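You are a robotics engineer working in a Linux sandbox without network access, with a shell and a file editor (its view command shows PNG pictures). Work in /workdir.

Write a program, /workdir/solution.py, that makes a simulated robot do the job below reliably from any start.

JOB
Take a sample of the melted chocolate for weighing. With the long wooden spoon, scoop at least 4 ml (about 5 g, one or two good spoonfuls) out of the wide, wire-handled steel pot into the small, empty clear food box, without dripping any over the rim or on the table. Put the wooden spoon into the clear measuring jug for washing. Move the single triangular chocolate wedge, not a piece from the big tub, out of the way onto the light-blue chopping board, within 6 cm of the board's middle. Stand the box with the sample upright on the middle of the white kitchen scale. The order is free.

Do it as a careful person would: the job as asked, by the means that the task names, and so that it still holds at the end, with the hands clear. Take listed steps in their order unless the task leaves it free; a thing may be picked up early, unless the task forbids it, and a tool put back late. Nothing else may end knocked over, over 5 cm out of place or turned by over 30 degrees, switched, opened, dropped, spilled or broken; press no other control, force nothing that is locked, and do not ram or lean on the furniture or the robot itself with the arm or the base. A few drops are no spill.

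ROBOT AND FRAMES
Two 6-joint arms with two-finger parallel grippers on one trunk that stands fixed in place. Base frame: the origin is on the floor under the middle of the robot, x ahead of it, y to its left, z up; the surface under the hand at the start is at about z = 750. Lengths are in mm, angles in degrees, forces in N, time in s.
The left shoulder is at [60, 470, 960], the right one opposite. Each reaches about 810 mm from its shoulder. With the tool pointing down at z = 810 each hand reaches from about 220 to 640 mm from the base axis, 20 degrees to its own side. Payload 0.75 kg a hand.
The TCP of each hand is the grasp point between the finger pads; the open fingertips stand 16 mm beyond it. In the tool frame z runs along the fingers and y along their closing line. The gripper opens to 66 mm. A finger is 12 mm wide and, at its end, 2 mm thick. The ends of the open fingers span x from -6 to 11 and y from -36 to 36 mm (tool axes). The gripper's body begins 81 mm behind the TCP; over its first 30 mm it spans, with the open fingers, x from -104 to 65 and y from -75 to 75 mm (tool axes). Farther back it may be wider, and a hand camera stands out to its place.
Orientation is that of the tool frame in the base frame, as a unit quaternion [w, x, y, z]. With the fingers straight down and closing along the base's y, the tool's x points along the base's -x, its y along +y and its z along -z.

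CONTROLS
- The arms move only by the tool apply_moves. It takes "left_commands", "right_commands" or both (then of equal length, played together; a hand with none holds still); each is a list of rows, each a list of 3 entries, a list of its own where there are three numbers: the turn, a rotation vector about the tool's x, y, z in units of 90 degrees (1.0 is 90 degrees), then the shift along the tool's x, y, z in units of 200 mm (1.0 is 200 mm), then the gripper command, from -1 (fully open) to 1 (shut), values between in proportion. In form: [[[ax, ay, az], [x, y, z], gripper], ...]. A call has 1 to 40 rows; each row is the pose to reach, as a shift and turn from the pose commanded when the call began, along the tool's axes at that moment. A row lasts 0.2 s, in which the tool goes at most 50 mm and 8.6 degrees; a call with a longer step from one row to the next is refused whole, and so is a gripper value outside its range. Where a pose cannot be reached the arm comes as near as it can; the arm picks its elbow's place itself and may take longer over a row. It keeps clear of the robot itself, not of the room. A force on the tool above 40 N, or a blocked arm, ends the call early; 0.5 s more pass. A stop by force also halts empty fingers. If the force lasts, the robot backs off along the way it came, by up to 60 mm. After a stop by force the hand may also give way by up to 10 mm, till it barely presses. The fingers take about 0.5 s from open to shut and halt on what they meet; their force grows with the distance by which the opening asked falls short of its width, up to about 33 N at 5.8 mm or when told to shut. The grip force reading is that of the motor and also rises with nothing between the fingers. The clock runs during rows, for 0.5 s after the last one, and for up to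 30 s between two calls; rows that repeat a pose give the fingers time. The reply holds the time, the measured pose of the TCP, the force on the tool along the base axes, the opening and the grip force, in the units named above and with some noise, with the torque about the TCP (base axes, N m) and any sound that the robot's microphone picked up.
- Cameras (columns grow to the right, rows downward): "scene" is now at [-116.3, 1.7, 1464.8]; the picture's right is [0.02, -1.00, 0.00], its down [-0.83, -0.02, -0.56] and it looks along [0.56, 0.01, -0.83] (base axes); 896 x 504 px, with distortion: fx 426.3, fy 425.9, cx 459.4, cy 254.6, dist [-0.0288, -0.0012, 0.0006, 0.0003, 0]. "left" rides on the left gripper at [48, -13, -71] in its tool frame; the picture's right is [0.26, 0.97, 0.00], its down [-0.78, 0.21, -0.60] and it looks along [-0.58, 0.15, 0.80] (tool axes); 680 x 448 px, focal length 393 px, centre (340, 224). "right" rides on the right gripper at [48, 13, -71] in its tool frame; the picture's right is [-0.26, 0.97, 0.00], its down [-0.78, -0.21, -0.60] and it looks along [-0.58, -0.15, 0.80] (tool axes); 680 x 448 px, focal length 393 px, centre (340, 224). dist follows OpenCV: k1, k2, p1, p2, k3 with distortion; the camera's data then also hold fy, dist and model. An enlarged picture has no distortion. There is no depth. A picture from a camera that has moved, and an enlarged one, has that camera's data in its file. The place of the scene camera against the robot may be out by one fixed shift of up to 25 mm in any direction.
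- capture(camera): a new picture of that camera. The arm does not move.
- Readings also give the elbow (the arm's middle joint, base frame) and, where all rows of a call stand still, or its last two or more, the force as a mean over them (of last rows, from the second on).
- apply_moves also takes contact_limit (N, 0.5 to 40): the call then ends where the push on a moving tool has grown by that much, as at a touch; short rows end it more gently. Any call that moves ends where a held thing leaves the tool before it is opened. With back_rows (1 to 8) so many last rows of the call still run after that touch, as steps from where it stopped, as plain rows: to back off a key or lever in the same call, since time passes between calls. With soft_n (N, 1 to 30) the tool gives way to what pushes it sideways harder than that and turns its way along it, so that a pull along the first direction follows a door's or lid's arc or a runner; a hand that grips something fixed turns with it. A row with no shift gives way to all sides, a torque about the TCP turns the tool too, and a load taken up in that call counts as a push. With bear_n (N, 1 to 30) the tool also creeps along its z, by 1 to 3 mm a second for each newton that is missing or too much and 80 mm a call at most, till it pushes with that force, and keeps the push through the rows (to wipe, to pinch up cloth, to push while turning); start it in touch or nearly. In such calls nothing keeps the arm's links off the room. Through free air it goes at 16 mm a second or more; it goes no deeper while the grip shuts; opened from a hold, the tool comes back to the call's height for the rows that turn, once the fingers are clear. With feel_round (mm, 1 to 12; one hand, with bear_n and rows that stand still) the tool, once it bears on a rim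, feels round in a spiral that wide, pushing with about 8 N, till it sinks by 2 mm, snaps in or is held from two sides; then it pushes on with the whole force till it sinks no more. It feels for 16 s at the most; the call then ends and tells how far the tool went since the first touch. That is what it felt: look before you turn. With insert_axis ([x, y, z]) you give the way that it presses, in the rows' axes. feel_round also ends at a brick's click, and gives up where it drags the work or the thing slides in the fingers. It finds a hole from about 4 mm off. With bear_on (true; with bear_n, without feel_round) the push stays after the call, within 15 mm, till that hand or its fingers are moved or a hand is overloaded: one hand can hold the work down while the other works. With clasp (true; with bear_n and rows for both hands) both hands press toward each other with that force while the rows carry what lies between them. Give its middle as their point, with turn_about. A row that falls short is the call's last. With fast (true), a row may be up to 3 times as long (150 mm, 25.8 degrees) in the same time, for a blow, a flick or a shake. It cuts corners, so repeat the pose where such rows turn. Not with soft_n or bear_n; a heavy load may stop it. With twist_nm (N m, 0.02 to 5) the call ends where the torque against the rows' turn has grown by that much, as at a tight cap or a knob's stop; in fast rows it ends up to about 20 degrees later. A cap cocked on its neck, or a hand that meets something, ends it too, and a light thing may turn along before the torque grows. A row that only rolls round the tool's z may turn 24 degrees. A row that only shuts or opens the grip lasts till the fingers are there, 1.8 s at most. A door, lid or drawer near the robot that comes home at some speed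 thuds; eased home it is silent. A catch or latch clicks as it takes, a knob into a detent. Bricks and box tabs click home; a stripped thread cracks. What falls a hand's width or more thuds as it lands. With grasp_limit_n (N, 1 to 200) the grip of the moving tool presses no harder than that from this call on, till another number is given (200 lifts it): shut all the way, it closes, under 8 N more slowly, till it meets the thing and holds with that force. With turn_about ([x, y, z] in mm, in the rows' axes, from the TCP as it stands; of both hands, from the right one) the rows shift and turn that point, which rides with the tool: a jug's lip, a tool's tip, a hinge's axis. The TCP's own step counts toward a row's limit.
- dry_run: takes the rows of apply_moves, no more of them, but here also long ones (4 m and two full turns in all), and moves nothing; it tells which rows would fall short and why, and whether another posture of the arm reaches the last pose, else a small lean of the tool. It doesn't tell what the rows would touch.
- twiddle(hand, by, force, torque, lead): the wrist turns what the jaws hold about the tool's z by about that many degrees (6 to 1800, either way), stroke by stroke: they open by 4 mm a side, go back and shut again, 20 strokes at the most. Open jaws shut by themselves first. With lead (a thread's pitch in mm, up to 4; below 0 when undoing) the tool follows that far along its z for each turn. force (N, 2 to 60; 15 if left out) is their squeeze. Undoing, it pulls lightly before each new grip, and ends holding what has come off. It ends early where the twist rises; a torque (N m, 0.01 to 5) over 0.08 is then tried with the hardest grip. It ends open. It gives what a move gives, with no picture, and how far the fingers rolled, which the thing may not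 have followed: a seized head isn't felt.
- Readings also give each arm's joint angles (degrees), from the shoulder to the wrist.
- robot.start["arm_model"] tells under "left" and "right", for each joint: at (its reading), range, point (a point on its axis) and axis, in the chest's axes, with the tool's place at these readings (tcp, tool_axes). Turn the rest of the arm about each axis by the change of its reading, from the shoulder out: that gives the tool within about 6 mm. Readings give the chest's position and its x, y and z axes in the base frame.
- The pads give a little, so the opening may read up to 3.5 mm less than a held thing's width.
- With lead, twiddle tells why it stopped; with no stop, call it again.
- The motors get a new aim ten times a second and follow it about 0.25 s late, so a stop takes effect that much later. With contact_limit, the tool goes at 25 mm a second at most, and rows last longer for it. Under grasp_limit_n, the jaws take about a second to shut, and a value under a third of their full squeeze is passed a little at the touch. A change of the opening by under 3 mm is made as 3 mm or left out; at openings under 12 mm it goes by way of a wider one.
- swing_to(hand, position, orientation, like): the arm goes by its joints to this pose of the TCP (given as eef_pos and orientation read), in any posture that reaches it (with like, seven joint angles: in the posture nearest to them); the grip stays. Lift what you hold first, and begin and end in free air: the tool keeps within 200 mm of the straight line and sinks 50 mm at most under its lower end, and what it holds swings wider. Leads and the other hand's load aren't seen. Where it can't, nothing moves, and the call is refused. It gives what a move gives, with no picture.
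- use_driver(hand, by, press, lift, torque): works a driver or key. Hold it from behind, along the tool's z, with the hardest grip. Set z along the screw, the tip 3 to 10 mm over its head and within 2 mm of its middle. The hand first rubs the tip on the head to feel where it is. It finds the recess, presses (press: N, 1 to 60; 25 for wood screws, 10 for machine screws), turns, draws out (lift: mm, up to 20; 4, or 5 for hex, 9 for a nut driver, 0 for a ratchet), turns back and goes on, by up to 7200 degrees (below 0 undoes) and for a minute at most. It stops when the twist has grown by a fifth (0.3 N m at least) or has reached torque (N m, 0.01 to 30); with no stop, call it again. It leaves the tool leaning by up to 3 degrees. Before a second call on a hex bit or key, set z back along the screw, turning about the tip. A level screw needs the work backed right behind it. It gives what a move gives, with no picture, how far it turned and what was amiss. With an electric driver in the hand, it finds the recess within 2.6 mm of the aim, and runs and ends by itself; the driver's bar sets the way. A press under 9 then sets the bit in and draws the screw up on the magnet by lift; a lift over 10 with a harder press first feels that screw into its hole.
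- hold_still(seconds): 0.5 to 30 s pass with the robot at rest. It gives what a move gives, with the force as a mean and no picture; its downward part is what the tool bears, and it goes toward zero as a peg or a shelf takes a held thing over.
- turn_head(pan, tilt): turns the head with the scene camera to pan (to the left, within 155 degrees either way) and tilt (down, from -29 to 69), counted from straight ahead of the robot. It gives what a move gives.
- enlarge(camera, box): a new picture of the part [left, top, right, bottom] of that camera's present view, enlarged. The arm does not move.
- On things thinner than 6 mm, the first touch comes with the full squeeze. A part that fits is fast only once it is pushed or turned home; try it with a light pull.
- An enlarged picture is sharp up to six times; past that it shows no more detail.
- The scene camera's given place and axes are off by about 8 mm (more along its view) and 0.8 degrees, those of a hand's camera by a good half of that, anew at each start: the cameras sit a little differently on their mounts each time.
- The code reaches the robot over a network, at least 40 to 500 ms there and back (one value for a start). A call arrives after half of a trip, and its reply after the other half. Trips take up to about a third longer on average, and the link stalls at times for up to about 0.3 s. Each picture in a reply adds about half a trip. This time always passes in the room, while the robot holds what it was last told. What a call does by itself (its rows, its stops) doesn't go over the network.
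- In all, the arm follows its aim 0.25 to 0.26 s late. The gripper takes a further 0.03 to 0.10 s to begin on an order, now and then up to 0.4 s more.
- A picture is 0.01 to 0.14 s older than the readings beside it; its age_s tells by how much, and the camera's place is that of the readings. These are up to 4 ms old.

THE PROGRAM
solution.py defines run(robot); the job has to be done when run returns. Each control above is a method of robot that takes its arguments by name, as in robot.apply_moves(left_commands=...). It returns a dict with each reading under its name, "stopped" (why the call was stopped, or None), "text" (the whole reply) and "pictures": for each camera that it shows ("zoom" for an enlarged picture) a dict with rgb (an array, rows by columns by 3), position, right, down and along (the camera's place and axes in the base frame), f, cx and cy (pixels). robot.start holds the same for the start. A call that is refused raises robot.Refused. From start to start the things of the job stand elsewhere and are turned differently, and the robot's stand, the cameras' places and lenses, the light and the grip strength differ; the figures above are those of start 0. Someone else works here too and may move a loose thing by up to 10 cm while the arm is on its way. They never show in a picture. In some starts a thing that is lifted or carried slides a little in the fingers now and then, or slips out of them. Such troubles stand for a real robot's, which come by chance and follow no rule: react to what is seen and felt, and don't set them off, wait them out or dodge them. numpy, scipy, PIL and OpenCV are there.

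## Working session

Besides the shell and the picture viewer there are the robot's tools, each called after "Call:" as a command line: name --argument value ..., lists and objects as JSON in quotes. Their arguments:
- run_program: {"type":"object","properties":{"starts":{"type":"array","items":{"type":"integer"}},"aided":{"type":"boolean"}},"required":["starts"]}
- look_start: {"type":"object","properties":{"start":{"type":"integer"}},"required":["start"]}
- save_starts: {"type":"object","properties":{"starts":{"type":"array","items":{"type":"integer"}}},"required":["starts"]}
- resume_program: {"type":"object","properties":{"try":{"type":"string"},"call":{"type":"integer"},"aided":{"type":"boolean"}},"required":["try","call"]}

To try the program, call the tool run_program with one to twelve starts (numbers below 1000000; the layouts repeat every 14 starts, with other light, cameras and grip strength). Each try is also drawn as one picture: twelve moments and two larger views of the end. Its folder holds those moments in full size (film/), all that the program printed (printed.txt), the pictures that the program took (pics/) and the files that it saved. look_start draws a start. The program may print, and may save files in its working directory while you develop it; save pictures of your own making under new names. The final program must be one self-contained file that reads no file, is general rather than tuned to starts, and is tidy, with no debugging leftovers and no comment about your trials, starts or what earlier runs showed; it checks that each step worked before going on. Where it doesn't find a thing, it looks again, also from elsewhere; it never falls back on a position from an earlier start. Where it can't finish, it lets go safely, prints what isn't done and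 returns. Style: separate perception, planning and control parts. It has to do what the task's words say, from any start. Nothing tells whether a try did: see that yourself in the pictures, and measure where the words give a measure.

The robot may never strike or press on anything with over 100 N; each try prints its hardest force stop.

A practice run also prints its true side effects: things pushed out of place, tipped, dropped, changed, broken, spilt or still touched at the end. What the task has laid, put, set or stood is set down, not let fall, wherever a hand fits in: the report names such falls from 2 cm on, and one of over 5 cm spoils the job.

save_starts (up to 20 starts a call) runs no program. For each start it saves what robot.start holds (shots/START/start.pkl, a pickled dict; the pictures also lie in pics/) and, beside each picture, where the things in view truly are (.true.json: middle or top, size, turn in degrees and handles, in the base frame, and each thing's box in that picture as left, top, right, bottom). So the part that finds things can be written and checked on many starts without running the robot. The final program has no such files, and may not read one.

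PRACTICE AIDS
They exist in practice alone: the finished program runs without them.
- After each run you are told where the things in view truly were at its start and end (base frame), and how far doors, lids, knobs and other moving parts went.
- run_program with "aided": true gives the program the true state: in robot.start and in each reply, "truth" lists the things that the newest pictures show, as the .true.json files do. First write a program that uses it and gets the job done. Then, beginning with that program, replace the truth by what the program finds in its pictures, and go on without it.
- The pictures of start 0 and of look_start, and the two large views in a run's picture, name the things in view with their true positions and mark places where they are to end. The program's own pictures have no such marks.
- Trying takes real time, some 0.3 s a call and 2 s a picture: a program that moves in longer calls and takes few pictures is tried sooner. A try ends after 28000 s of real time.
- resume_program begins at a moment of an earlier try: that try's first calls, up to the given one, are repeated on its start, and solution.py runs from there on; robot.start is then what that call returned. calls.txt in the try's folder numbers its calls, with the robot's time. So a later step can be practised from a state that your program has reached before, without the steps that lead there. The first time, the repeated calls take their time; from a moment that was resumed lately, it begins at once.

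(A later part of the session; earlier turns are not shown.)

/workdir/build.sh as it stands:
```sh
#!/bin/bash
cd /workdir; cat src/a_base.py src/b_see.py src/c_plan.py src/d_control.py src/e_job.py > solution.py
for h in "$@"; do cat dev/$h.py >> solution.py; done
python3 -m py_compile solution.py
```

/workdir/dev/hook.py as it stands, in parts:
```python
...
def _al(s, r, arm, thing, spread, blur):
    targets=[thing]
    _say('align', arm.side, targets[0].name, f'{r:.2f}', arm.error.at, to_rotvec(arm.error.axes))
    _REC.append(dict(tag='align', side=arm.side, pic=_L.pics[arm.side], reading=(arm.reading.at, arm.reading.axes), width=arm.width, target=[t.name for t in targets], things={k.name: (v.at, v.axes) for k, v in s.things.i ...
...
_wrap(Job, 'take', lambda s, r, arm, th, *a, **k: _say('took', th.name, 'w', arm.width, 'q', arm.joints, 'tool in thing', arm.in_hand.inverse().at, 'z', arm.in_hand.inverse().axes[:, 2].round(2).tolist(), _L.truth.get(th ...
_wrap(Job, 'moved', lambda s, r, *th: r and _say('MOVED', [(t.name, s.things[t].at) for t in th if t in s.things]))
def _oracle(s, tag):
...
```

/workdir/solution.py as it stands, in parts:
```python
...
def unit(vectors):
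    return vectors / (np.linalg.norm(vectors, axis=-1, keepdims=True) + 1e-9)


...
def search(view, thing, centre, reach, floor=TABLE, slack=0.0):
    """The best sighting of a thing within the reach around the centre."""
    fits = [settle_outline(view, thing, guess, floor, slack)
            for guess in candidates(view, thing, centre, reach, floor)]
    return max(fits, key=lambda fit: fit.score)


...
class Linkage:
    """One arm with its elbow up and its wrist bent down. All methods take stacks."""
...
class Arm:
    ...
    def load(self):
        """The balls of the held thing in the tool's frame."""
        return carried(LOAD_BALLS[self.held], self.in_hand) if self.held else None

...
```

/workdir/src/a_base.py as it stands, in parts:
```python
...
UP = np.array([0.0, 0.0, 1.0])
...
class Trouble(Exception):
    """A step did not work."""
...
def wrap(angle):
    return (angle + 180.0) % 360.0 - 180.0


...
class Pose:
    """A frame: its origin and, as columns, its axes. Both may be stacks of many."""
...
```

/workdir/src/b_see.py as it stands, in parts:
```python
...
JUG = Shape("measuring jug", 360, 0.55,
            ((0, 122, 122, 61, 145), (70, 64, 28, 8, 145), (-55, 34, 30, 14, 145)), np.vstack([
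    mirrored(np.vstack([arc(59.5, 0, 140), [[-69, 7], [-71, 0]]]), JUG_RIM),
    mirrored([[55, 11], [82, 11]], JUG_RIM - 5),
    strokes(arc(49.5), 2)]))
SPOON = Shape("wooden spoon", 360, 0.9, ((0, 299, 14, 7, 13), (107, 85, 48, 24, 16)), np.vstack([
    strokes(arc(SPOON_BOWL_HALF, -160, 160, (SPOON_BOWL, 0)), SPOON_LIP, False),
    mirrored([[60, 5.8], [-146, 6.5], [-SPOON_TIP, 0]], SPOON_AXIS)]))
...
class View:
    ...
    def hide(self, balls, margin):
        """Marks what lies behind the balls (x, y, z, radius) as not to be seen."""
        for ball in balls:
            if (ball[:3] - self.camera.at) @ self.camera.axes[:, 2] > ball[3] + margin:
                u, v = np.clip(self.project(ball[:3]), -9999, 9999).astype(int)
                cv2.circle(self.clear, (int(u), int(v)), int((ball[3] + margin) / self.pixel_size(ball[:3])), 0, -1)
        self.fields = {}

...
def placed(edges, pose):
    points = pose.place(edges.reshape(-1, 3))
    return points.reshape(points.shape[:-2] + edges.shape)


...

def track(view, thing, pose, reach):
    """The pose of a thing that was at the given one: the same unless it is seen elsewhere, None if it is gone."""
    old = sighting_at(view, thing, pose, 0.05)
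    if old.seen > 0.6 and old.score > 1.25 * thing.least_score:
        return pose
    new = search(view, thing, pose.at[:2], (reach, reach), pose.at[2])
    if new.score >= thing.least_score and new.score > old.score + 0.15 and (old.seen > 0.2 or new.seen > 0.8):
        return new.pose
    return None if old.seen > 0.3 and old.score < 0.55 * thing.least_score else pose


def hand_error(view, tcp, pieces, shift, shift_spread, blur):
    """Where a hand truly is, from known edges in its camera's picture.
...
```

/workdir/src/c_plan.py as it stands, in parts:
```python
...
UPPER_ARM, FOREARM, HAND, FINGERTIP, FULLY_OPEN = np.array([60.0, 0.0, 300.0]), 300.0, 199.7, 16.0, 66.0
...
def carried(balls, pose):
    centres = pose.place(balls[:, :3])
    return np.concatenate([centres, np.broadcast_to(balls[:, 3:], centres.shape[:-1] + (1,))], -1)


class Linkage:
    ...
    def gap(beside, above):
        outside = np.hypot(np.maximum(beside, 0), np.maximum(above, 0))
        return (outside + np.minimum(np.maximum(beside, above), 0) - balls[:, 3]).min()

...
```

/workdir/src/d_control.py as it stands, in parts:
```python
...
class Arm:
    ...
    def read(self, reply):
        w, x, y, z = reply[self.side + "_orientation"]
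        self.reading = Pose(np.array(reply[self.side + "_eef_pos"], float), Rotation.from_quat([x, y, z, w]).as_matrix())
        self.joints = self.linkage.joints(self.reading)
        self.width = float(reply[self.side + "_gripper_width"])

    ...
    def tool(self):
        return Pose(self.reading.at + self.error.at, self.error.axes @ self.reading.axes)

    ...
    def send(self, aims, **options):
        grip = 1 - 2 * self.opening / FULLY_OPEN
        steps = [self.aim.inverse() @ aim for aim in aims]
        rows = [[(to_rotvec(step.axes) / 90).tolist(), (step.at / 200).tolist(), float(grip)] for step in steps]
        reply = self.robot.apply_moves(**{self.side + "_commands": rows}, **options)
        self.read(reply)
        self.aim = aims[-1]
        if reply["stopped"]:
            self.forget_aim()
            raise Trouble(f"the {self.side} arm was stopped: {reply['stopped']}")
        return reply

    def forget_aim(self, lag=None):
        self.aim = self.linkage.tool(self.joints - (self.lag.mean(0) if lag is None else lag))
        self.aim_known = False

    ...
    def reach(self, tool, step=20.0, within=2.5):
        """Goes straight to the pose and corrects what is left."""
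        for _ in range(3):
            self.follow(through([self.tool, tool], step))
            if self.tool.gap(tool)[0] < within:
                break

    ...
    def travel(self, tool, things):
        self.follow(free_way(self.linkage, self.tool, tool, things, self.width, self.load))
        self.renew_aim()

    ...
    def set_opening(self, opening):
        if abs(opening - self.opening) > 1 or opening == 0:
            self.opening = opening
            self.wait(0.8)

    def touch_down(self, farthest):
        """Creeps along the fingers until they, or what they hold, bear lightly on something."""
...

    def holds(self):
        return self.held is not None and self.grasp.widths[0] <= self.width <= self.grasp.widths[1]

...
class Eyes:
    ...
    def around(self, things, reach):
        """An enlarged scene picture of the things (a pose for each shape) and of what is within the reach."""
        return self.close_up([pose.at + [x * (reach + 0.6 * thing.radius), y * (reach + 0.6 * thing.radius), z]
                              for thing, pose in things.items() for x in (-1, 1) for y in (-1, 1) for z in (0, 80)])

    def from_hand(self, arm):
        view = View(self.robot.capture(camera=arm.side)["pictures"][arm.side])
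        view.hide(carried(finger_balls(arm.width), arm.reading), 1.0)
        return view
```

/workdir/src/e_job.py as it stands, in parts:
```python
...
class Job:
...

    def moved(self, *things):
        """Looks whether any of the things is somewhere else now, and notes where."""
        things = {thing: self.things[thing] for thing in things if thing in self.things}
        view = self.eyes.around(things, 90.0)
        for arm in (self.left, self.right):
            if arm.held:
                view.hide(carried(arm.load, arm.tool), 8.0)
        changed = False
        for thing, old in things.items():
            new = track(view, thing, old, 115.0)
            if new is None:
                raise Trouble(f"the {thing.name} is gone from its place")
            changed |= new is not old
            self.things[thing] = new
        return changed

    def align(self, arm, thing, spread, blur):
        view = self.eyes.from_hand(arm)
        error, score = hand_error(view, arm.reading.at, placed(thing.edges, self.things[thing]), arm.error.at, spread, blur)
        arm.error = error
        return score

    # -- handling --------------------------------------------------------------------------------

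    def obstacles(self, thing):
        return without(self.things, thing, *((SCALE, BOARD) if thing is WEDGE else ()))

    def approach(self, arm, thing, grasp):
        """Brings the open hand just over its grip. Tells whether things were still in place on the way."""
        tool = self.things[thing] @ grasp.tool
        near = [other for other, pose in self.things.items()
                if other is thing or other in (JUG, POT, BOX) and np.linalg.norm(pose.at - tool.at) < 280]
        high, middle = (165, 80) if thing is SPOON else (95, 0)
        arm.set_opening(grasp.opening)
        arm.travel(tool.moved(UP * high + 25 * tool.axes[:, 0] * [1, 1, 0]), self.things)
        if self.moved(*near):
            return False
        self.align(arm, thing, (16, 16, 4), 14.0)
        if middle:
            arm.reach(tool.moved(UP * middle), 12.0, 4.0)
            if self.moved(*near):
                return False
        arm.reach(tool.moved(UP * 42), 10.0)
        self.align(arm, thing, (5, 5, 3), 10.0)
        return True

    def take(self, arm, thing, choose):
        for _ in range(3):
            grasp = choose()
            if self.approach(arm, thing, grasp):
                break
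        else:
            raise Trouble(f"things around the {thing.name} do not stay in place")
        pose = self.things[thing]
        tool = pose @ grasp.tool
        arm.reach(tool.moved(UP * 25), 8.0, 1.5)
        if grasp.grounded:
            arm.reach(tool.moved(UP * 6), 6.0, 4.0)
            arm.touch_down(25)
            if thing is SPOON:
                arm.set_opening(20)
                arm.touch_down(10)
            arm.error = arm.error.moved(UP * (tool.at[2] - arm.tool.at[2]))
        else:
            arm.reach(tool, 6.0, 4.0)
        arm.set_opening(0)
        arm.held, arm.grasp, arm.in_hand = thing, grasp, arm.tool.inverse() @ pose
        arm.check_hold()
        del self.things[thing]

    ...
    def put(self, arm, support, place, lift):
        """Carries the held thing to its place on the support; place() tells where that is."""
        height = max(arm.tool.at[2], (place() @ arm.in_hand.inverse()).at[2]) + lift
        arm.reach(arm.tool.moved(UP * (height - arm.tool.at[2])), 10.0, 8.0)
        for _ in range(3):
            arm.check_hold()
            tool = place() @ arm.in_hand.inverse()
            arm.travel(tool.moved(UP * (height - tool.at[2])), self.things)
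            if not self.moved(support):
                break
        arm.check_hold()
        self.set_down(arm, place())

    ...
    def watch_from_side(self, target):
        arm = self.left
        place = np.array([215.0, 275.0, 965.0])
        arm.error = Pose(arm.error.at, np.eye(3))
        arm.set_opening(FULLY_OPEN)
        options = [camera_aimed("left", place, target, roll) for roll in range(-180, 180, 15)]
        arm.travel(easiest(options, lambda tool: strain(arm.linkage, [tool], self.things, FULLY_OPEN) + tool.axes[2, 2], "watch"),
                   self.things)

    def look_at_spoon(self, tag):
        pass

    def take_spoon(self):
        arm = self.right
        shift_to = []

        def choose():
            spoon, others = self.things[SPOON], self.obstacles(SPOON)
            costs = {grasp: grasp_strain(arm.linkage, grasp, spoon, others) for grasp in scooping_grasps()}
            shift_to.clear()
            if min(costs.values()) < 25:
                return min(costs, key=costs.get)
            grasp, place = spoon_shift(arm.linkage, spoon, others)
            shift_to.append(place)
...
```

Call:
run_program --starts '[16]' --aided true

```text
start 16: the program ran to its end; ended at 46 s after 24 calls; force stops 1, the hardest at 42 N; side effects: none; picture: runs/015_start16/film.png
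truly, at the start (base frame, mm): wooden spoon middle [370.0, -180.0, 758.0], turned 0.0 degrees; melting pot middle [479.0, -50.0, 784.0], turned 90.0 degrees; food box middle [306.0, 94.0, 780.0], turned 2.0 degrees; measuring jug middle [425.0, -280.0, 822.0], turned 0.0 degrees; chocolate wedge middle [381.0, 293.0, 779.0], turned -90.0 degrees; chopping board top [607.0, 213.0, 758.0], turned -93.0 degrees; kitchen scale pan top [378.0, 300.0, 768.0], turned -90.0 degrees; kitchen scale tare button middle [274.0, 245.0, 769.0], slid to -0.0 (shut 0.0, open 2.0); kitchen scale middle [360.0, 300.0, 759.0], turned -90.0 degrees
truly, at the end (base frame, mm): wooden spoon middle [371.0, -188.0, 758.0], turned 5.0 degrees; melting pot middle [479.0, -50.0, 784.0], turned 90.0 degrees; food box middle [306.0, 94.0, 780.0], turned 2.0 degrees; measuring jug middle [425.0, -280.0, 822.0], turned 0.0 degrees; chocolate wedge middle [381.0, 293.0, 779.0], turned -90.0 degrees; chopping board top [607.0, 213.0, 758.0], turned -93.0 degrees; kitchen scale pan top [378.0, 300.0, 768.0], turned -90.0 degrees; kitchen scale tare button middle [274.0, 245.0, 769.0], slid to -0.0 (shut 0.0, open 2.0); kitchen scale middle [360.0, 300.0, 759.0], turned -90.0 degrees; label strip middle [602.0, -262.0, 751.0], its own corners [[550.0, -231.0, 750.0], [554.0, -299.0, 750.0], [654.0, -293.0, 750.0], [650.0, -225.0, 750.0]], 100% lying open; foil wrapper middle [668.0, -27.0, 751.0], its own corners [[619.0, -19.0, 751.0], [647.0, -72.0, 751.0], [717.0, -35.0, 750.0], [689.0, 18.0, 751.0]], 100% lying open; foil wrapper middle [671.0, -33.0, 751.0], its own corners [[621.0, -37.0, 751.0], [661.0, -82.0, 751.0], [721.0, -29.0, 751.0], [681.0, 16.0, 751.0]], 100% lying open; foil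 wrapper middle [674.0, -35.0, 751.0], its own corners [[624.0, -33.0, 751.0], [658.0, -82.0, 751.0], [724.0, -37.0, 751.0], [690.0, 12.0, 751.0]], 100% lying open; chopping board middle [608.0, 225.0, 754.0], turned -93.0 degrees; label sheet middle [703.0, -66.0, 750.0], its own corners [[501.0, 78.0, 750.0], [507.0, -219.0, 751.0], [905.0, -210.0, 750.0], [899.0, 87.0, 750.0]], 100% lying open; gold pouch middle [734.0, -202.0, 751.0], its own corners [[666.0, -164.0, 751.0], [672.0, -249.0, 750.0], [802.0, -240.0, 750.0], [796.0, -155.0, 750.0]], 100% lying open
truly, parts that move: kitchen scale tare button slides from 0 (shut) to 2 (open) mm: -0 at the start, -0 to -0 on the way, -0 at the end; gas knob turns from 0 (shut) to 170 (open) degrees: 0 at the start, 0 to 0 on the way, 0 at the end; cartridge lever slides from 0 (shut) to 34 (open) mm: 34 at the start, 34 to 34 on the way, 34 at the end
[12 30s] align right wooden spoon 1.05 [ 3.6 -8.4  0.1] [-1.4  3.3 -6.8]
[17 38s] align right wooden spoon 1.18 [  3.7 -14.3   4.2] [-2.   2.3 -8.2]
[22 45s] touch right [ 313.9 -173.1  768.8] tool [ 317.6 -187.4  773. ]
Traceback (most recent call last):
  File "solution.py", line 1275, in run
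    try: _run(_L)
         ~~~~^^^^
  File "solution.py", line 1209, in run
    job.take_spoon()
    ~~~~~~~~~~~~~~^^
  File "solution.py", line 1132, in take_spoon
    self.take(arm, SPOON, choose)
    ~~~~~~~~~^^^^^^^^^^^^^^^^^^^^
  File "solution.py", line 1246, in g
    r = f(s, *a, **k); after(s, r, *a, **k); return r
  File "solution.py", line 1021, in take
    arm.set_opening(20)
    ~~~~~~~~~~~~~~~^^^^
  File "solution.py", line 834, in set_opening
    self.wait(0.8)
    ~~~~~~~~~^^^^^
  File "solution.py", line 829, in wait
    self.send([self.aim] * min(40, max(1, int(seconds / 0.2))))
    ~~~~~~~~~^^^^^^^^^^^^^^^^^^^^^^^^^^^^^^^^^^^^^^^^^^^^^^^^^^
  File "solution.py", line 779, in send
    raise Trouble(f"the {self.side} arm was stopped: {reply['stopped']}")
<run_path>.Trouble: the right arm was stopped: stopped in row 1 (right hand): the force on the tool passed its limit at 42 N (the readings are from after the stop); the commanded pose is now the measured one
[24 46s] end 66s real
```

```bash
cd /workdir; head -30 runs/015_start16/log.txt | tail -22| cut -c1-330
```

```text
1 3.9 apply_moves left rows 16 {} p [299.4, 481.4, 1084.5] F [12.7, -0.2, 9.3] w 66.0 0.0  | 
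2 8.9 apply_moves right rows 21 {} p [298.0, -482.0, 1082.1] F [12.6, -0.3, 7.1] w 66.0 0.1  | 
3 10.3 turn_head right rows 0 {'pan': 0.0, 'tilt': 55.0} p [297.8, -482.1, 1082.0] F [10.2, 0.5, 6.5] w 66.0 0.0  | 
8 24.3 apply_moves left rows 19 {} p [252.9, 207.8, 929.3] F [2.7, -0.9, 8.3] w 66.0 0.1  | 
9 26.1 apply_moves right rows 4 {} p [297.2, -482.4, 1082.0] F [6.6, 0.4, 1.9] w 44.1 0.0  | 
10 30.5 apply_moves right rows 18 {} p [293.6, -183.4, 936.2] F [0.7, 0.8, 6.7] w 44.1 0.1  | 
13 34.1 apply_moves right rows 8 {} p [313.5, -174.0, 846.8] F [-0.1, 3.2, 6.4] w 44.1 0.0  | 
14 35.1 apply_moves right rows 1 {} p [315.6, -176.5, 844.4] F [-1.0, -0.9, 4.7] w 44.1 0.1  | 
16 37.5 apply_moves right rows 4 {} p [316.8, -176.2, 807.6] F [0.8, 2.2, 6.4] w 44.1 0.1  | 
18 39.4 apply_moves right rows 3 {} p [317.7, -168.2, 787.2] F [-6.2, -6.7, 6.7] w 44.1 0.0  | 
19 40.4 apply_moves right rows 1 {} p [315.6, -169.3, 785.6] F [5.0, 7.5, -4.7] w 44.1 0.2  | 
20 41.3 apply_moves right rows 1 {} p [316.0, -171.6, 784.9] F [5.8, 10.1, -8.2] w 44.1 0.0  | 
21 42.8 apply_moves right rows 4 {} p [314.3, -172.9, 768.9] F [-7.4, -3.5, 21.0] w 45.3 3.4  | 
22 44.8 apply_moves right rows 6 {'bear_n': 3} p [313.9, -173.1, 768.8] F [-2.5, -1.5, 12.7] w 44.4 1.1  | 
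23 45.9 apply_moves right rows 4 {} p [315.0, -179.4, 768.3] F [-0.8, 0.9, -1.1] w 24.9 0.0 stopped in row 1 (right hand): the force on the tool passed its limit at 42 N (the readings are from after the stop); the commanded pose is now the measured one | stops so far: 1, the hardest at 42 N stopped in row 1 (right hand): the for
```

```bash
cd /workdir; python3 - <<'E'
s=open('src/b_see.py').read()
s=s.replace('''def track(view, thing, pose, reach):''','''def track(view, thing, pose, reach, within):''')
s=s.replace('''        return new.pose
    return None''','''        turned = abs(wrap((new.pose.yaw - pose.yaw) * 360 / thing.period)) * thing.period / 360
        return new.pose if new.pose.gap(pose)[0] > within or turned > 10 + within else pose
    return None''')
open('src/b_see.py','w').write(s)

s=open('src/d_control.py').read()
s=s.replace('''    def holds(self):''','''    def ease_off(self):
        """Rises until the fingertips have just left what they bore on."""
        start = self.reading.at[2]
        for rise in (3.0,) + (1.5,) * 10:
            self.send([self.aim.moved(UP * rise)])
            if self.reading.at[2] > start + 0.6:
                break
        self.forget_aim(self.lag[1] * [0, 0, 0, 0, 0, 0] + self.lag[0] * [0, 1, 1, 0, 0, 0])

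    def holds(self):''')
s=s.replace("self.forget_aim(self.lag[1] * [0, 0, 0, 0, 0, 0] + self.lag[0] * [0, 1, 1, 0, 0, 0])","self.forget_aim()")
open('src/d_control.py','w').write(s)

s=open('src/e_job.py').read()
a=s.index('    def moved('); b=s.index('    # -- handling')
s=s[:a]+'''    def moved(self, things, view=None, within=5.0):
        """Looks whether any of the things is somewhere else now, and notes where."""
        things = {thing: self.things[thing] for thing in things if thing in self.things}
        view = view or self.eyes.around(things, 90.0)
        for arm in (self.left, self.right):
            if arm.held:
                view.hide(carried(arm.load, arm.tool), 8.0)
        changed = False
        for thing, old in things.items():
            new = track(view, thing, old, 115.0, within)
            if new is None and within < 10:
                raise Trouble(f"the {thing.name} is gone from its place")
            if new is not None and new is not old:
                self.things[thing], changed = new, True
        return changed

    def align(self, arm, thing, spread, blur):
        view = self.eyes.from_hand(arm)
        error, score = hand_error(view, arm.reading.at, placed(thing.edges, self.things[thing]), arm.error.at, spread, blur)
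        view.camera = Pose(arm.reading.at + error.at, error.axes) @ view.camera.moved(-arm.reading.at)
        arm.error = Pose(error.at * [1, 1, 0], error.axes)
        return view, score

'''+s[b:]
a=s.index("        arm.set_opening(grasp.opening)\n        arm.travel("); b=s.index('    def take(')
s=s[:a]+'''        arm.set_opening(FULLY_OPEN)
        arm.travel(tool.moved(UP * high + 25 * tool.axes[:, 0] * [1, 1, 0]), self.things)
        if self.moved(near):
            return False
        view, _ = self.align(arm, thing, (16, 16, 4), 14.0)
        if thing is SPOON and self.moved([JUG], view, 20.0):
            return False
        if middle:
            arm.set_opening(grasp.opening)
            arm.reach(tool.moved(UP * middle), 12.0, 6.0)
            view, _ = self.align(arm, thing, (6, 6, 3), 12.0)
            if self.moved(near) or self.moved([JUG], view, 20.0):
                return False
        arm.reach(tool.moved(UP * 42), 10.0, 4.0)
        self.align(arm, thing, (5, 5, 3), 10.0)
        arm.set_opening(grasp.opening)
        return True

'''+s[b:]
a=s.index("        arm.reach(tool.moved(UP * 25), 8.0, 1.5)"); b=s.index("        arm.set_opening(0)\n")
s=s[:a]+'''        arm.reach(tool.moved(UP * 25), 8.0, 2.5)
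        if grasp.grounded:
            arm.reach(tool.moved(UP * (7 + abs(tool.axes[2, 1]) * grasp.opening / 2)), 6.0, 5.0)
            if thing is SPOON:
                arm.set_opening(22)
            arm.touch_down(25)
            arm.error = arm.error.moved(UP * (tool.at[2] + 1.5 - arm.tool.at[2]))
            arm.ease_off()
        else:
            arm.reach(tool, 6.0, 4.0)
'''+s[b:]
s=s.replace("if not self.moved(support):","if not self.moved([support]):")
open('src/e_job.py','w').write(s)
s=open('dev/hook.py').read()
s=s.replace("f'{r:.2f}', arm.error.at","f'{r[1]:.2f}', arm.error.at")
s=s.replace("lambda s, r, *th: r and","lambda s, r, th, *a: r and")
open('dev/hook.py','w').write(s)
E
./build.sh hook nowedge
```

```text
(no output)
```

Call:
run_program --starts '[16]' --aided true

```text
start 16: the program ran to its end; ended at 225 s after 119 calls; force stops 0; side effects: none; picture: runs/016_start16/film.png
truly, at the start (base frame, mm): wooden spoon middle [370.0, -180.0, 758.0], turned 0.0 degrees; melting pot middle [479.0, -50.0, 784.0], turned 90.0 degrees; food box middle [306.0, 94.0, 780.0], turned 2.0 degrees; measuring jug middle [425.0, -280.0, 822.0], turned 0.0 degrees; chocolate wedge middle [381.0, 293.0, 779.0], turned -90.0 degrees; chopping board top [607.0, 213.0, 758.0], turned -93.0 degrees; kitchen scale pan top [378.0, 300.0, 768.0], turned -90.0 degrees; kitchen scale tare button middle [274.0, 245.0, 769.0], slid to -0.0 (shut 0.0, open 2.0); kitchen scale middle [360.0, 300.0, 759.0], turned -90.0 degrees
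truly, at the end (base frame, mm): wooden spoon middle [387.0, -250.0, 879.0], turned -48.0 degrees; melting pot middle [479.0, -50.0, 784.0], turned 90.0 degrees; food box middle [306.0, 94.0, 780.0], turned 2.0 degrees; measuring jug middle [425.0, -280.0, 822.0], turned 0.0 degrees; chocolate wedge middle [381.0, 293.0, 779.0], turned -90.0 degrees; chopping board top [607.0, 213.0, 758.0], turned -93.0 degrees; kitchen scale pan top [378.0, 300.0, 768.0], turned -90.0 degrees; kitchen scale middle [360.0, 300.0, 759.0], turned -90.0 degrees; kitchen scale tare button middle [274.0, 245.0, 769.0], slid to -0.0 (shut 0.0, open 2.0); filled mould middle [589.0, 525.0, 753.0], turned 2.0 degrees
truly, parts that move: kitchen scale tare button slides from 0 (shut) to 2 (open) mm: -0 at the start, -0 to -0 on the way, -0 at the end; gas knob turns from 0 (shut) to 170 (open) degrees: 0 at the start, 0 to 0 on the way, 0 at the end; cartridge lever slides from 0 (shut) to 34 (open) mm: 34 at the start, 34 to 34 on the way, 34 at the end
  17.2 113.3  14.6  26.6 -36.2] w 10.8
[55 95s] pour2 tip err [-16.    3.6  -1. ] yaw 80/77 pitch 6.5/5.7 tilt 27 tip [292.2 122.8 843.3] q [ 49.7  26.1  96.3  34.6  62.8 -47.7] w 11.1
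[58 98s] pour3 tip err [-21.7  -2.8  -6.2] yaw 82/77 pitch 16.6/14.7 tilt 58 tip [288.  115.2 832.4] q [ 42.9  39.1  82.6  48.8  89.1 -36.4] w 10.8
[61 102s] tipped tip err [-19.   -2.7  -7.9] yaw 80/76 pitch 24.6/22.0 tilt 89 tip [290.8 111.9 826. ] q [ 39.   46.5  85.4  70.1  99.4 -24.3] w 10.8
[67 121s] poured tip err [ 4.2  3.5 58.8] yaw 76/76 pitch -16.9/-3.7 tilt 17 tip [312.6 121.2 904.5] q [ 56.5  14.9 122.5  60.5  16.2 -83.2] w 10.8
[72 127s] over tip err [ -6.6 -16.8 -17.4] yaw 37/38 pitch -1.0/-4.4 tilt 3 tip [464.7 -44.6 827.5] q [ 54.6  10.2 127.8 -13.3  18.1  20.9] w 10.8
[75 131s] pitched tip err [-11.5   5.8  -0.3] yaw 40/38 pitch 33.2/31.9 tilt 32 tip [450.5 -27.2 821.5] q [51.8 23.8 80.1  0.8 84.3  5.4] w 10.8
[79 137s] deep tip err [0.7 1.4 2.3] yaw 38/38 pitch 31.1/32.1 tilt 31 tip [465.1 -32.3 768.1] q [51.4 27.3 86.  -0.3 74.   7.1] w 10.8
[82 142s] full tip err [ 14.2 -10.9   1.7] yaw 35/38 pitch -3.8/-3.4 tilt 4 tip [482.6 -39.4 840. ] q [ 54.9  11.7 125.9 -18.4  16.4  27.8] w 10.8
[86 153s] pour1 tip err [-14.   13.3  13.1] yaw 88/86 pitch -5.8/-3.9 tilt 7 tip [292.  131.3 862.1] q [ 54.4  19.2 111.1  29.6  30.  -64.7] w 10.8
[89 157s] pour2 tip err [-18.1  -3.4  -6.6] yaw 90/86 pitch 8.4/6.3 tilt 27 tip [288.  114.1 834.4] q [ 46.9  31.6  86.8  29.5  72.5 -53.2] w 10.8
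[92 161s] pour3 tip err [-20.  -10.2 -11.1] yaw 91/87 pitch 18.7/15.3 tilt 58 tip [285.3 106.8 825.2] q [ 41.9  46.8  67.2  43.2 101.  -36.4] w 10.8
[95 165s] tipped tip err [-15.6  -7.   -6.8] yaw 90/87 pitch 24.6/22.5 tilt 89 tip [286.  107.5 822.9] q [ 38.4  55.1  67.7  65.5 110.4 -19. ] w 10.8
[101 184s] poured tip err [-2.3  7.4 62.5] yaw 88/86 pitch -17.6/-4.0 tilt 18 tip [304.2 125.5 910.4] q [ 49.8  18.6 115.5  56.2  27.5 -92.5] w 10.8
[102 184s] find measuring jug [ 409.7 -285.5  750. ] 0 [425.0, -280.0, 822.0]
[106 197s] jug0 tip err [-33.7  -0.4 -32.3] yaw -52/-50 pitch 4.7/-3.6 tilt 6 tip [ 399.1 -317.4  900.7] q [ 65.9  12.  101.9 -19.7  70.3 117.4] w 10.8
[109 203s] jug1 tip err [-14.2  24.5  -4.3] yaw -45/-49 pitch 71.1/65.5 tilt 71 tip [ 400.1 -265.   903.9] q [ 21.8  13.8  75.2  39.9 106.4  66.9] w 10.8
[112 209s] jug2 tip err [1.5 1.4 0.1] yaw -51/-50 pitch 64.9/65.6 tilt 65 tip [ 427.6 -305.5  761.8] q [19.7 19.5 93.3 32.6 86.  52.7] w 10.8
[119 224s] end 512s real
```

```bash
cd /workdir; head -16 runs/016_start16/printed.txt | cut -c1-220; cat > dev/t5.py <<'E'
exec(open('/workdir/solution.py').read().split('# ==== dev')[0])
import pickle,re,sys; np.set_printoptions(precision=1,suppress=True,linewidth=200)
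d=sys.argv[1]; Rr=[r for r in pickle.load(open(d+'/rec.pkl','rb')) if r['tag']!='align']
L=Linkage('right'); ls=[l for l in open(d+'/printed.txt') if 'tip err' in l]
for r,l in zip(Rr,ls):
    q=np.array(re.search(r' q \[(.*?)\]',l).group(1).split(),float); T=L.tool(q); t=r['truth']['wooden spoon']
    c=np.array(t['centre']); ex=Pose(*r['expected']); a=unit(c-t['handles'][0]-2*ex.axes[:,2])
    al=T.axes.T@a; cl=T.axes.T@(c-T.at)
    print(r['tag'].ljust(8),q,'pitch in hand %.1f yaw in hand %.1f'%(np.degrees(np.arctan2(al[2],-al[0])),np.degrees(np.arcsin(al[1]))),'pivot',cl-42.5*al,'world',T.axes@(cl-42.5*al),'tilt',t['tilt'])
E
python3 dev/t5.py runs/016_start16
```

```text
[11 29s] align right wooden spoon 1.30 [ 4.9 -4.9  0. ] [-2.3  3.9 -7.5]
[14 34s] align right wooden spoon 1.26 [ 7.3 -7.9  0. ] [-4.5  3.7 -8.1]
[17 38s] align right wooden spoon 1.25 [ 10.6 -13.4   0. ] [-3.3  2.5 -8.4]
[22 46s] touch right [ 307.4 -173.3  768.9] tool [ 318.  -186.7  768.9]
[31 55s] took wooden spoon w 10.8 q [ 57.6  22.8 126.1 -45.   21.1  89.4] tool in thing [-51.6  -5.1  17.9] z [0.32, -0.02, -0.95] [371.0, -187.0, 758.0]
[38 65s] over tip err [-4.6  1.  -5.5] yaw 39/38 pitch -1.9/-3.1 tilt 4 tip [464.5 -29.9 828.1] q [ 55.7  11.9 126.5 -17.4  17.   24.3] w 10.8
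[41 69s] pitched tip err [-9.1  7.6  6. ] yaw 40/38 pitch 30.8/31.9 tilt 31 tip [450.9 -23.9 825.7] q [52.5 23.7 80.8  0.1 83.6  5.5] w 10.8
[45 75s] deep tip err [-1.6  0.1 -1.1] yaw 38/37 pitch 32.6/32.3 tilt 33 tip [463.7 -37.  760.8] q [51.4 29.1 84.  -0.8 76.5  7.1] w 11.4
[48 80s] full tip err [ 13.8 -11.1  11.4] yaw 35/38 pitch -5.9/-2.9 tilt 7 tip [484.7 -42.2 841.3] q [ 54.8  13.1 124.9 -19.5  17.4  28.7] w 11.1
[52 91s] pour1 tip err [-10.1  11.7  -5.4] yaw 77/76 pitch -1.9/-4.4 tilt 5 tip [302.7 129.4 847. ] q [ 61.2  17.2 113.3  14.6  26.6 -36.2] w 10.8
[55 95s] pour2 tip err [-16.    3.6  -1. ] yaw 80/77 pitch 6.5/5.7 tilt 27 tip [292.2 122.8 843.3] q [ 49.7  26.1  96.3  34.6  62.8 -47.7] w 11.1
[58 98s] pour3 tip err [-21.7  -2.8  -6.2] yaw 82/77 pitch 16.6/14.7 tilt 58 tip [288.  115.2 832.4] q [ 42.9  39.1  82.6  48.8  89.1 -36.4] w 10.8
[61 102s] tipped tip err [-19.   -2.7  -7.9] yaw 80/76 pitch 24.6/22.0 tilt 89 tip [290.8 111.9 826. ] q [ 39.   46.5  85.4  70.1  99.4 -24.3] w 10.8
[67 121s] poured tip err [ 4.2  3.5 58.8] yaw 76/76 pitch -16.9/-3.7 tilt 17 tip [312.6 121.2 904.5] q [ 56.5  14.9 122.5  60.5  16.2 -83.2] w 10.8
[72 127s] over tip err [ -6.6 -16.8 -17.4] yaw 37/38 pitch -1.0/-4.4 tilt 3 tip [464.7 -44.6 827.5] q [ 54.6  10.2 127.8 -13.3  18.1  20.9] w 10.8
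[75 131s] pitched tip err [-11.5   5.8  -0.3] yaw 40/38 pitch 33.2/31.9 tilt 32 tip [450.5 -27.2 821.5] q [51.8 23.8 80.1  0.8 84.3  5.4] w 10.8
over     [ 55.7  11.9 126.5 -17.4  17.   24.3] pitch in hand 24.0 yaw in hand -7.9 pivot [ -3.9 -11.7  17.2] world [ 16.3  -0.2 -13.5] tilt 4
pitched  [52.5 23.7 80.8  0.1 83.6  5.5] pitch in hand 23.0 yaw in hand -5.3 pivot [-2.  -4.9 11.9] world [  4.   -3.2 -12. ] tilt 31
deep     [51.4 29.1 84.  -0.8 76.5  7.1] pitch in hand 23.5 yaw in hand -4.8 pivot [-1.8 -4.8 12.5] world [  3.5  -3.9 -12.5] tilt 33
full     [ 54.8  13.1 124.9 -19.5  17.4  28.7] pitch in hand 20.3 yaw in hand -8.8 pivot [ -4.2 -12.7  16.4] world [ 16.9  -1.8 -12.7] tilt 7
pour1    [ 61.2  17.2 113.3  14.6  26.6 -36.2] pitch in hand 22.8 yaw in hand -7.6 pivot [-3.7 -4.5 12.6] world [ 5.9  8.1 -9.7] tilt 5
pour2    [ 49.7  26.1  96.3  34.6  62.8 -47.7] pitch in hand 20.4 yaw in hand -5.8 pivot [-8.5  1.   6.5] world [-1.5 10.2 -3.1] tilt 27
pour3    [ 42.9  39.1  82.6  48.8  89.1 -36.4] pitch in hand 21.5 yaw in hand -3.1 pivot [-7.   6.7  1.6] world [-1.6  8.6  4.4] tilt 58
tipped   [ 39.   46.5  85.4  70.1  99.4 -24.3] pitch in hand 22.4 yaw in hand -2.4 pivot [-5.4 14.2  0.8] world [ 3.   9.9 11.2] tilt 89
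poured   [ 56.5  14.9 122.5  60.5  16.2 -83.2] pitch in hand 20.0 yaw in hand -7.7 pivot [-11.4  -4.8  13. ] world [ 6.8 16.3 -3.3] tilt 17
over     [ 54.6  10.2 127.8 -13.3  18.1  20.9] pitch in hand 23.7 yaw in hand -8.0 pivot [ -3.8 -11.6  17.2] world [ 15.8  -0.6 -13.9] tilt 3
pitched  [51.8 23.8 80.1  0.8 84.3  5.4] pitch in hand 25.1 yaw in hand -5.0 pivot [-2.6 -4.4 12.1] world [  3.8  -2.5 -12.3] tilt 32
deep     [51.4 27.3 86.  -0.3 74.   7.1] pitch in hand 24.1 yaw in hand -4.9 pivot [-3.  -4.5 13.2] world [  4.3  -2.5 -13.4] tilt 31
full     [ 54.9  11.7 125.9 -18.4  16.4  27.8] pitch in hand 23.4 yaw in hand -8.8 pivot [ -5.1 -12.9  17.6] world [ 18.   -0.7 -13.4] tilt 4
pour1    [ 54.4  19.2 111.1  29.6  30.  -64.7] pitch in hand 21.3 yaw in hand -7.2 pivot [-7.5 -2.5 11.5] world [ 2.  12.1 -6.8] tilt 7
pour2    [ 46.9  31.6  86.8  29.5  72.5 -53.2] pitch in hand 20.7 yaw in hand -5.0 pivot [-8.   1.6  5.9] world [-3.4  9.1 -2.8] tilt 27
pour3    [ 41.9  46.8  67.2  43.2 101.  -36.4] pitch in hand 22.1 yaw in hand -4.0 pivot [-3.7  6.3  3.2] world [-5.   5.4  3.1] tilt 58
tipped   [ 38.4  55.1  67.7  65.5 110.4 -19. ] pitch in hand 22.4 yaw in hand -2.8 pivot [-0.9 11.6  1.3] world [-0.8  5.6 10.3] tilt 89
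poured   [ 49.8  18.6 115.5  56.2  27.5 -92.5] pitch in hand 19.1 yaw in hand -7.1 pivot [-11.2  -4.5  11.5] world [ 3.5 16.1 -2.3] tilt 18
jug0     [ 65.9  12.  101.9 -19.7  70.3 117.4] pitch in hand 22.7 yaw in hand -8.5 pivot [-15.1  -7.4  17. ] world [  9.7 -18.4 -11.8] tilt 6
jug1     [ 21.8  13.8  75.2  39.9 106.4  66.9] pitch in hand 29.1 yaw in hand -5.1 pivot [-5.  -3.6  6.1] world [-2.2 -2.1 -8.1] tilt 71
jug2     [19.7 19.5 93.3 32.6 86.  52.7] pitch in hand 28.5 yaw in hand -5.9 pivot [-4.6  0.2  9. ] world [-0.9  1.5 -9.9] tilt 65
```

```bash
cd /workdir; python3 - <<'E'
import pickle,cv2,numpy as np
R=[r for r in pickle.load(open('runs/016_start16/rec.pkl','rb')) if r['tag']!='align']
ims=[]
for r in R[:9]+R[12:13]+R[17:18]+R[20:21]:
    a=cv2.resize(r['zoom']['rgb'],(480,271),interpolation=cv2.INTER_AREA); b=cv2.resize(r['left']['rgb'],(480,316),interpolation=cv2.INTER_AREA)[20:291]
    im=np.hstack([a,b]).copy(); cv2.putText(im,r['tag'],(5,18),0,.6,(255,255,0),2); ims.append(im)
cv2.imwrite('/tmp/m.png',np.vstack([np.hstack(ims[i:i+2]) for i in range(0,12,2)])[:,:,::-1])
E
```

```text
(no output)
```

View /tmp/m.png

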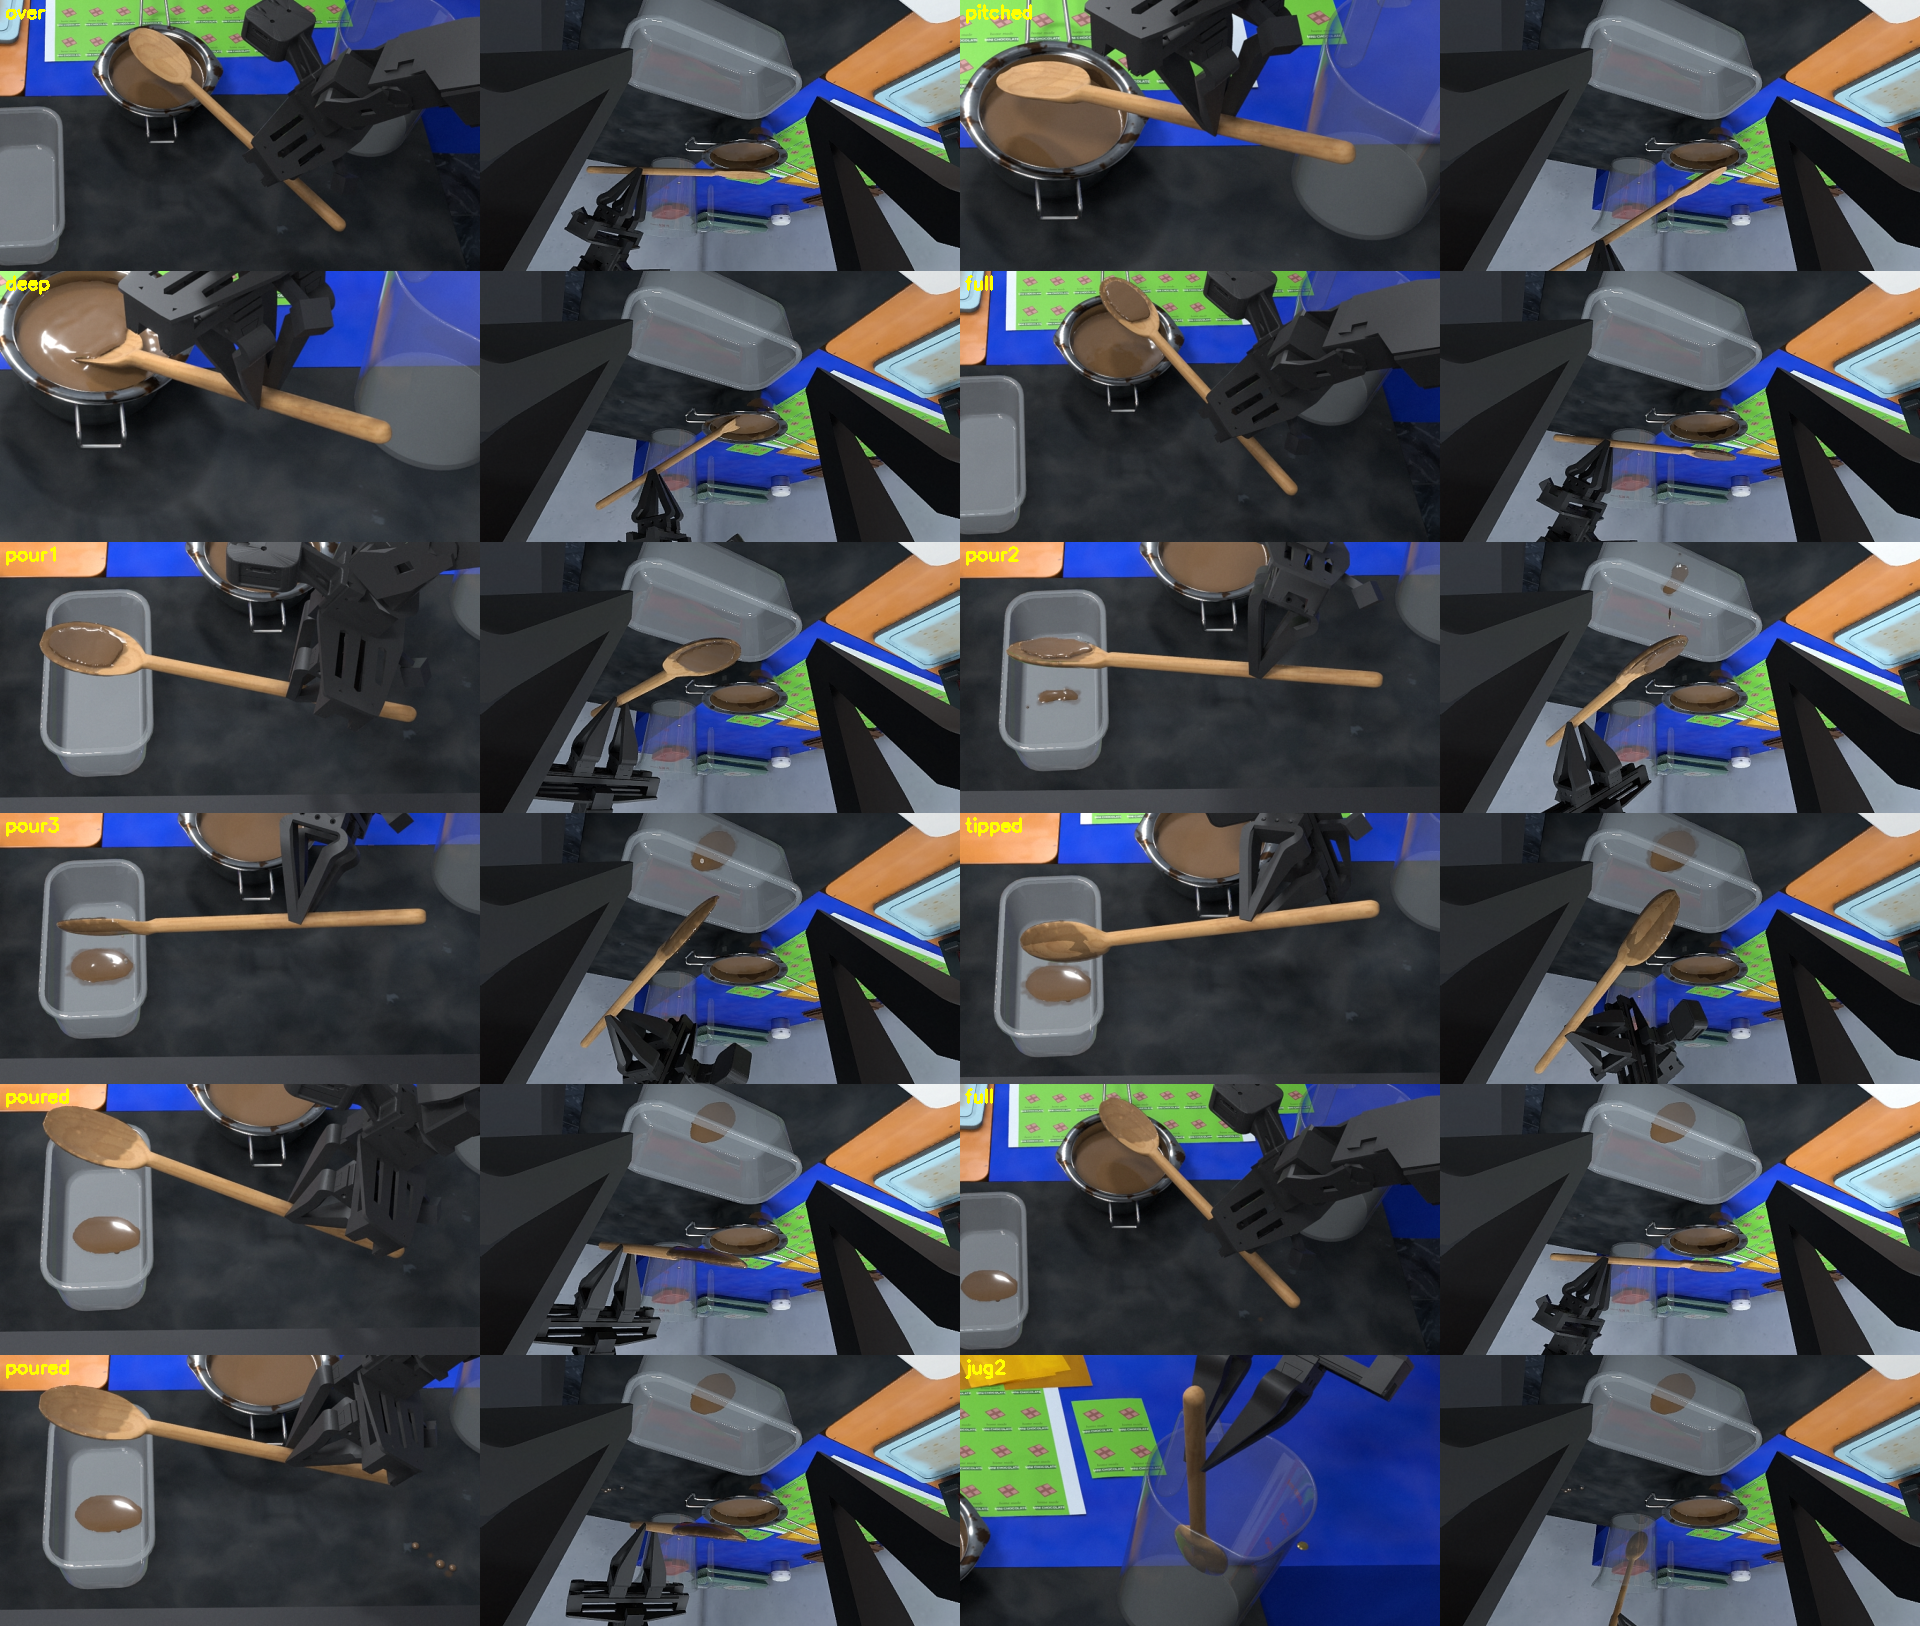

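```bash
cd /workdir; python3 - <<'E'
import pickle,cv2,numpy as np
R=[r for r in pickle.load(open('runs/016_start16/rec.pkl','rb')) if r['tag']!='align']
ims=[]
for k in (9,10,11,12,13,14,15,16,17):
    r=R[k]; im=cv2.resize(r['zoom']['rgb'],(600,339),interpolation=cv2.INTER_AREA).copy(); cv2.putText(im,r['tag'],(5,18),0,.6,(255,255,0),2); ims.append(im)
cv2.imwrite('/tmp/m.png',np.vstack([np.hstack(ims[i:i+3]) for i in range(0,9,3)])[:,:,::-1])
E
sed -n '52,64p' runs/016_start16/log.txt | cut -c1-150
```

```text
97 178.9 apply_moves right rows 30 {} p [300.8, -67.5, 862.5] F [12.8, 11.5, -6.5] w 10.8 25.9  | 
98 180.8 apply_moves right rows 5 {} p [298.0, -69.6, 855.5] F [10.5, 10.3, -6.8] w 10.8 26.3  | 
99 183.6 apply_moves right rows 10 {} p [297.7, -69.8, 855.8] F [9.3, 8.9, -6.4] w 10.8 26.2  | 
103 192.0 apply_moves right rows 30 {} p [182.9, -150.4, 923.2] F [0.4, -11.5, -2.1] w 10.8 26.0  | 
104 197.3 apply_moves right rows 23 {} p [275.3, -144.8, 930.4] F [-5.5, -13.7, -1.3] w 10.8 26.3  | 
107 203.4 apply_moves right rows 22 {} p [363.7, -216.4, 1094.2] F [-16.6, -5.3, -7.9] w 10.8 26.4  | 
110 208.9 apply_moves right rows 20 {} p [382.8, -240.4, 946.7] F [1.1, 1.1, 5.2] w 10.8 25.9  | 
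113 211.4 apply_moves right rows 4 {} p [383.1, -242.0, 944.7] F [-1.2, -0.4, 4.0] w 35.7 0.1  | 
114 213.3 apply_moves right rows 6 {} p [408.1, -270.2, 993.9] F [-15.3, -2.7, -2.6] w 35.7 0.1  | 
115 214.9 apply_moves right rows 4 {} p [408.1, -268.8, 1052.7] F [0.2, 0.7, -7.5] w 35.7 0.0  | 
116 218.5 apply_moves right rows 14 {} p [298.4, -480.2, 1083.6] F [12.0, 1.0, 7.0] w 35.7 0.1  | 
117 223.1 apply_moves left rows 19 {} p [299.2, 478.2, 1081.4] F [1.0, -0.9, -11.0] w 66.0 0.1  | 
118 224.4 apply_moves left rows 3 {} p [300.3, 480.1, 1080.4] F [-8.9, 0.5, -5.6] w 66.0 0.0  | 
```

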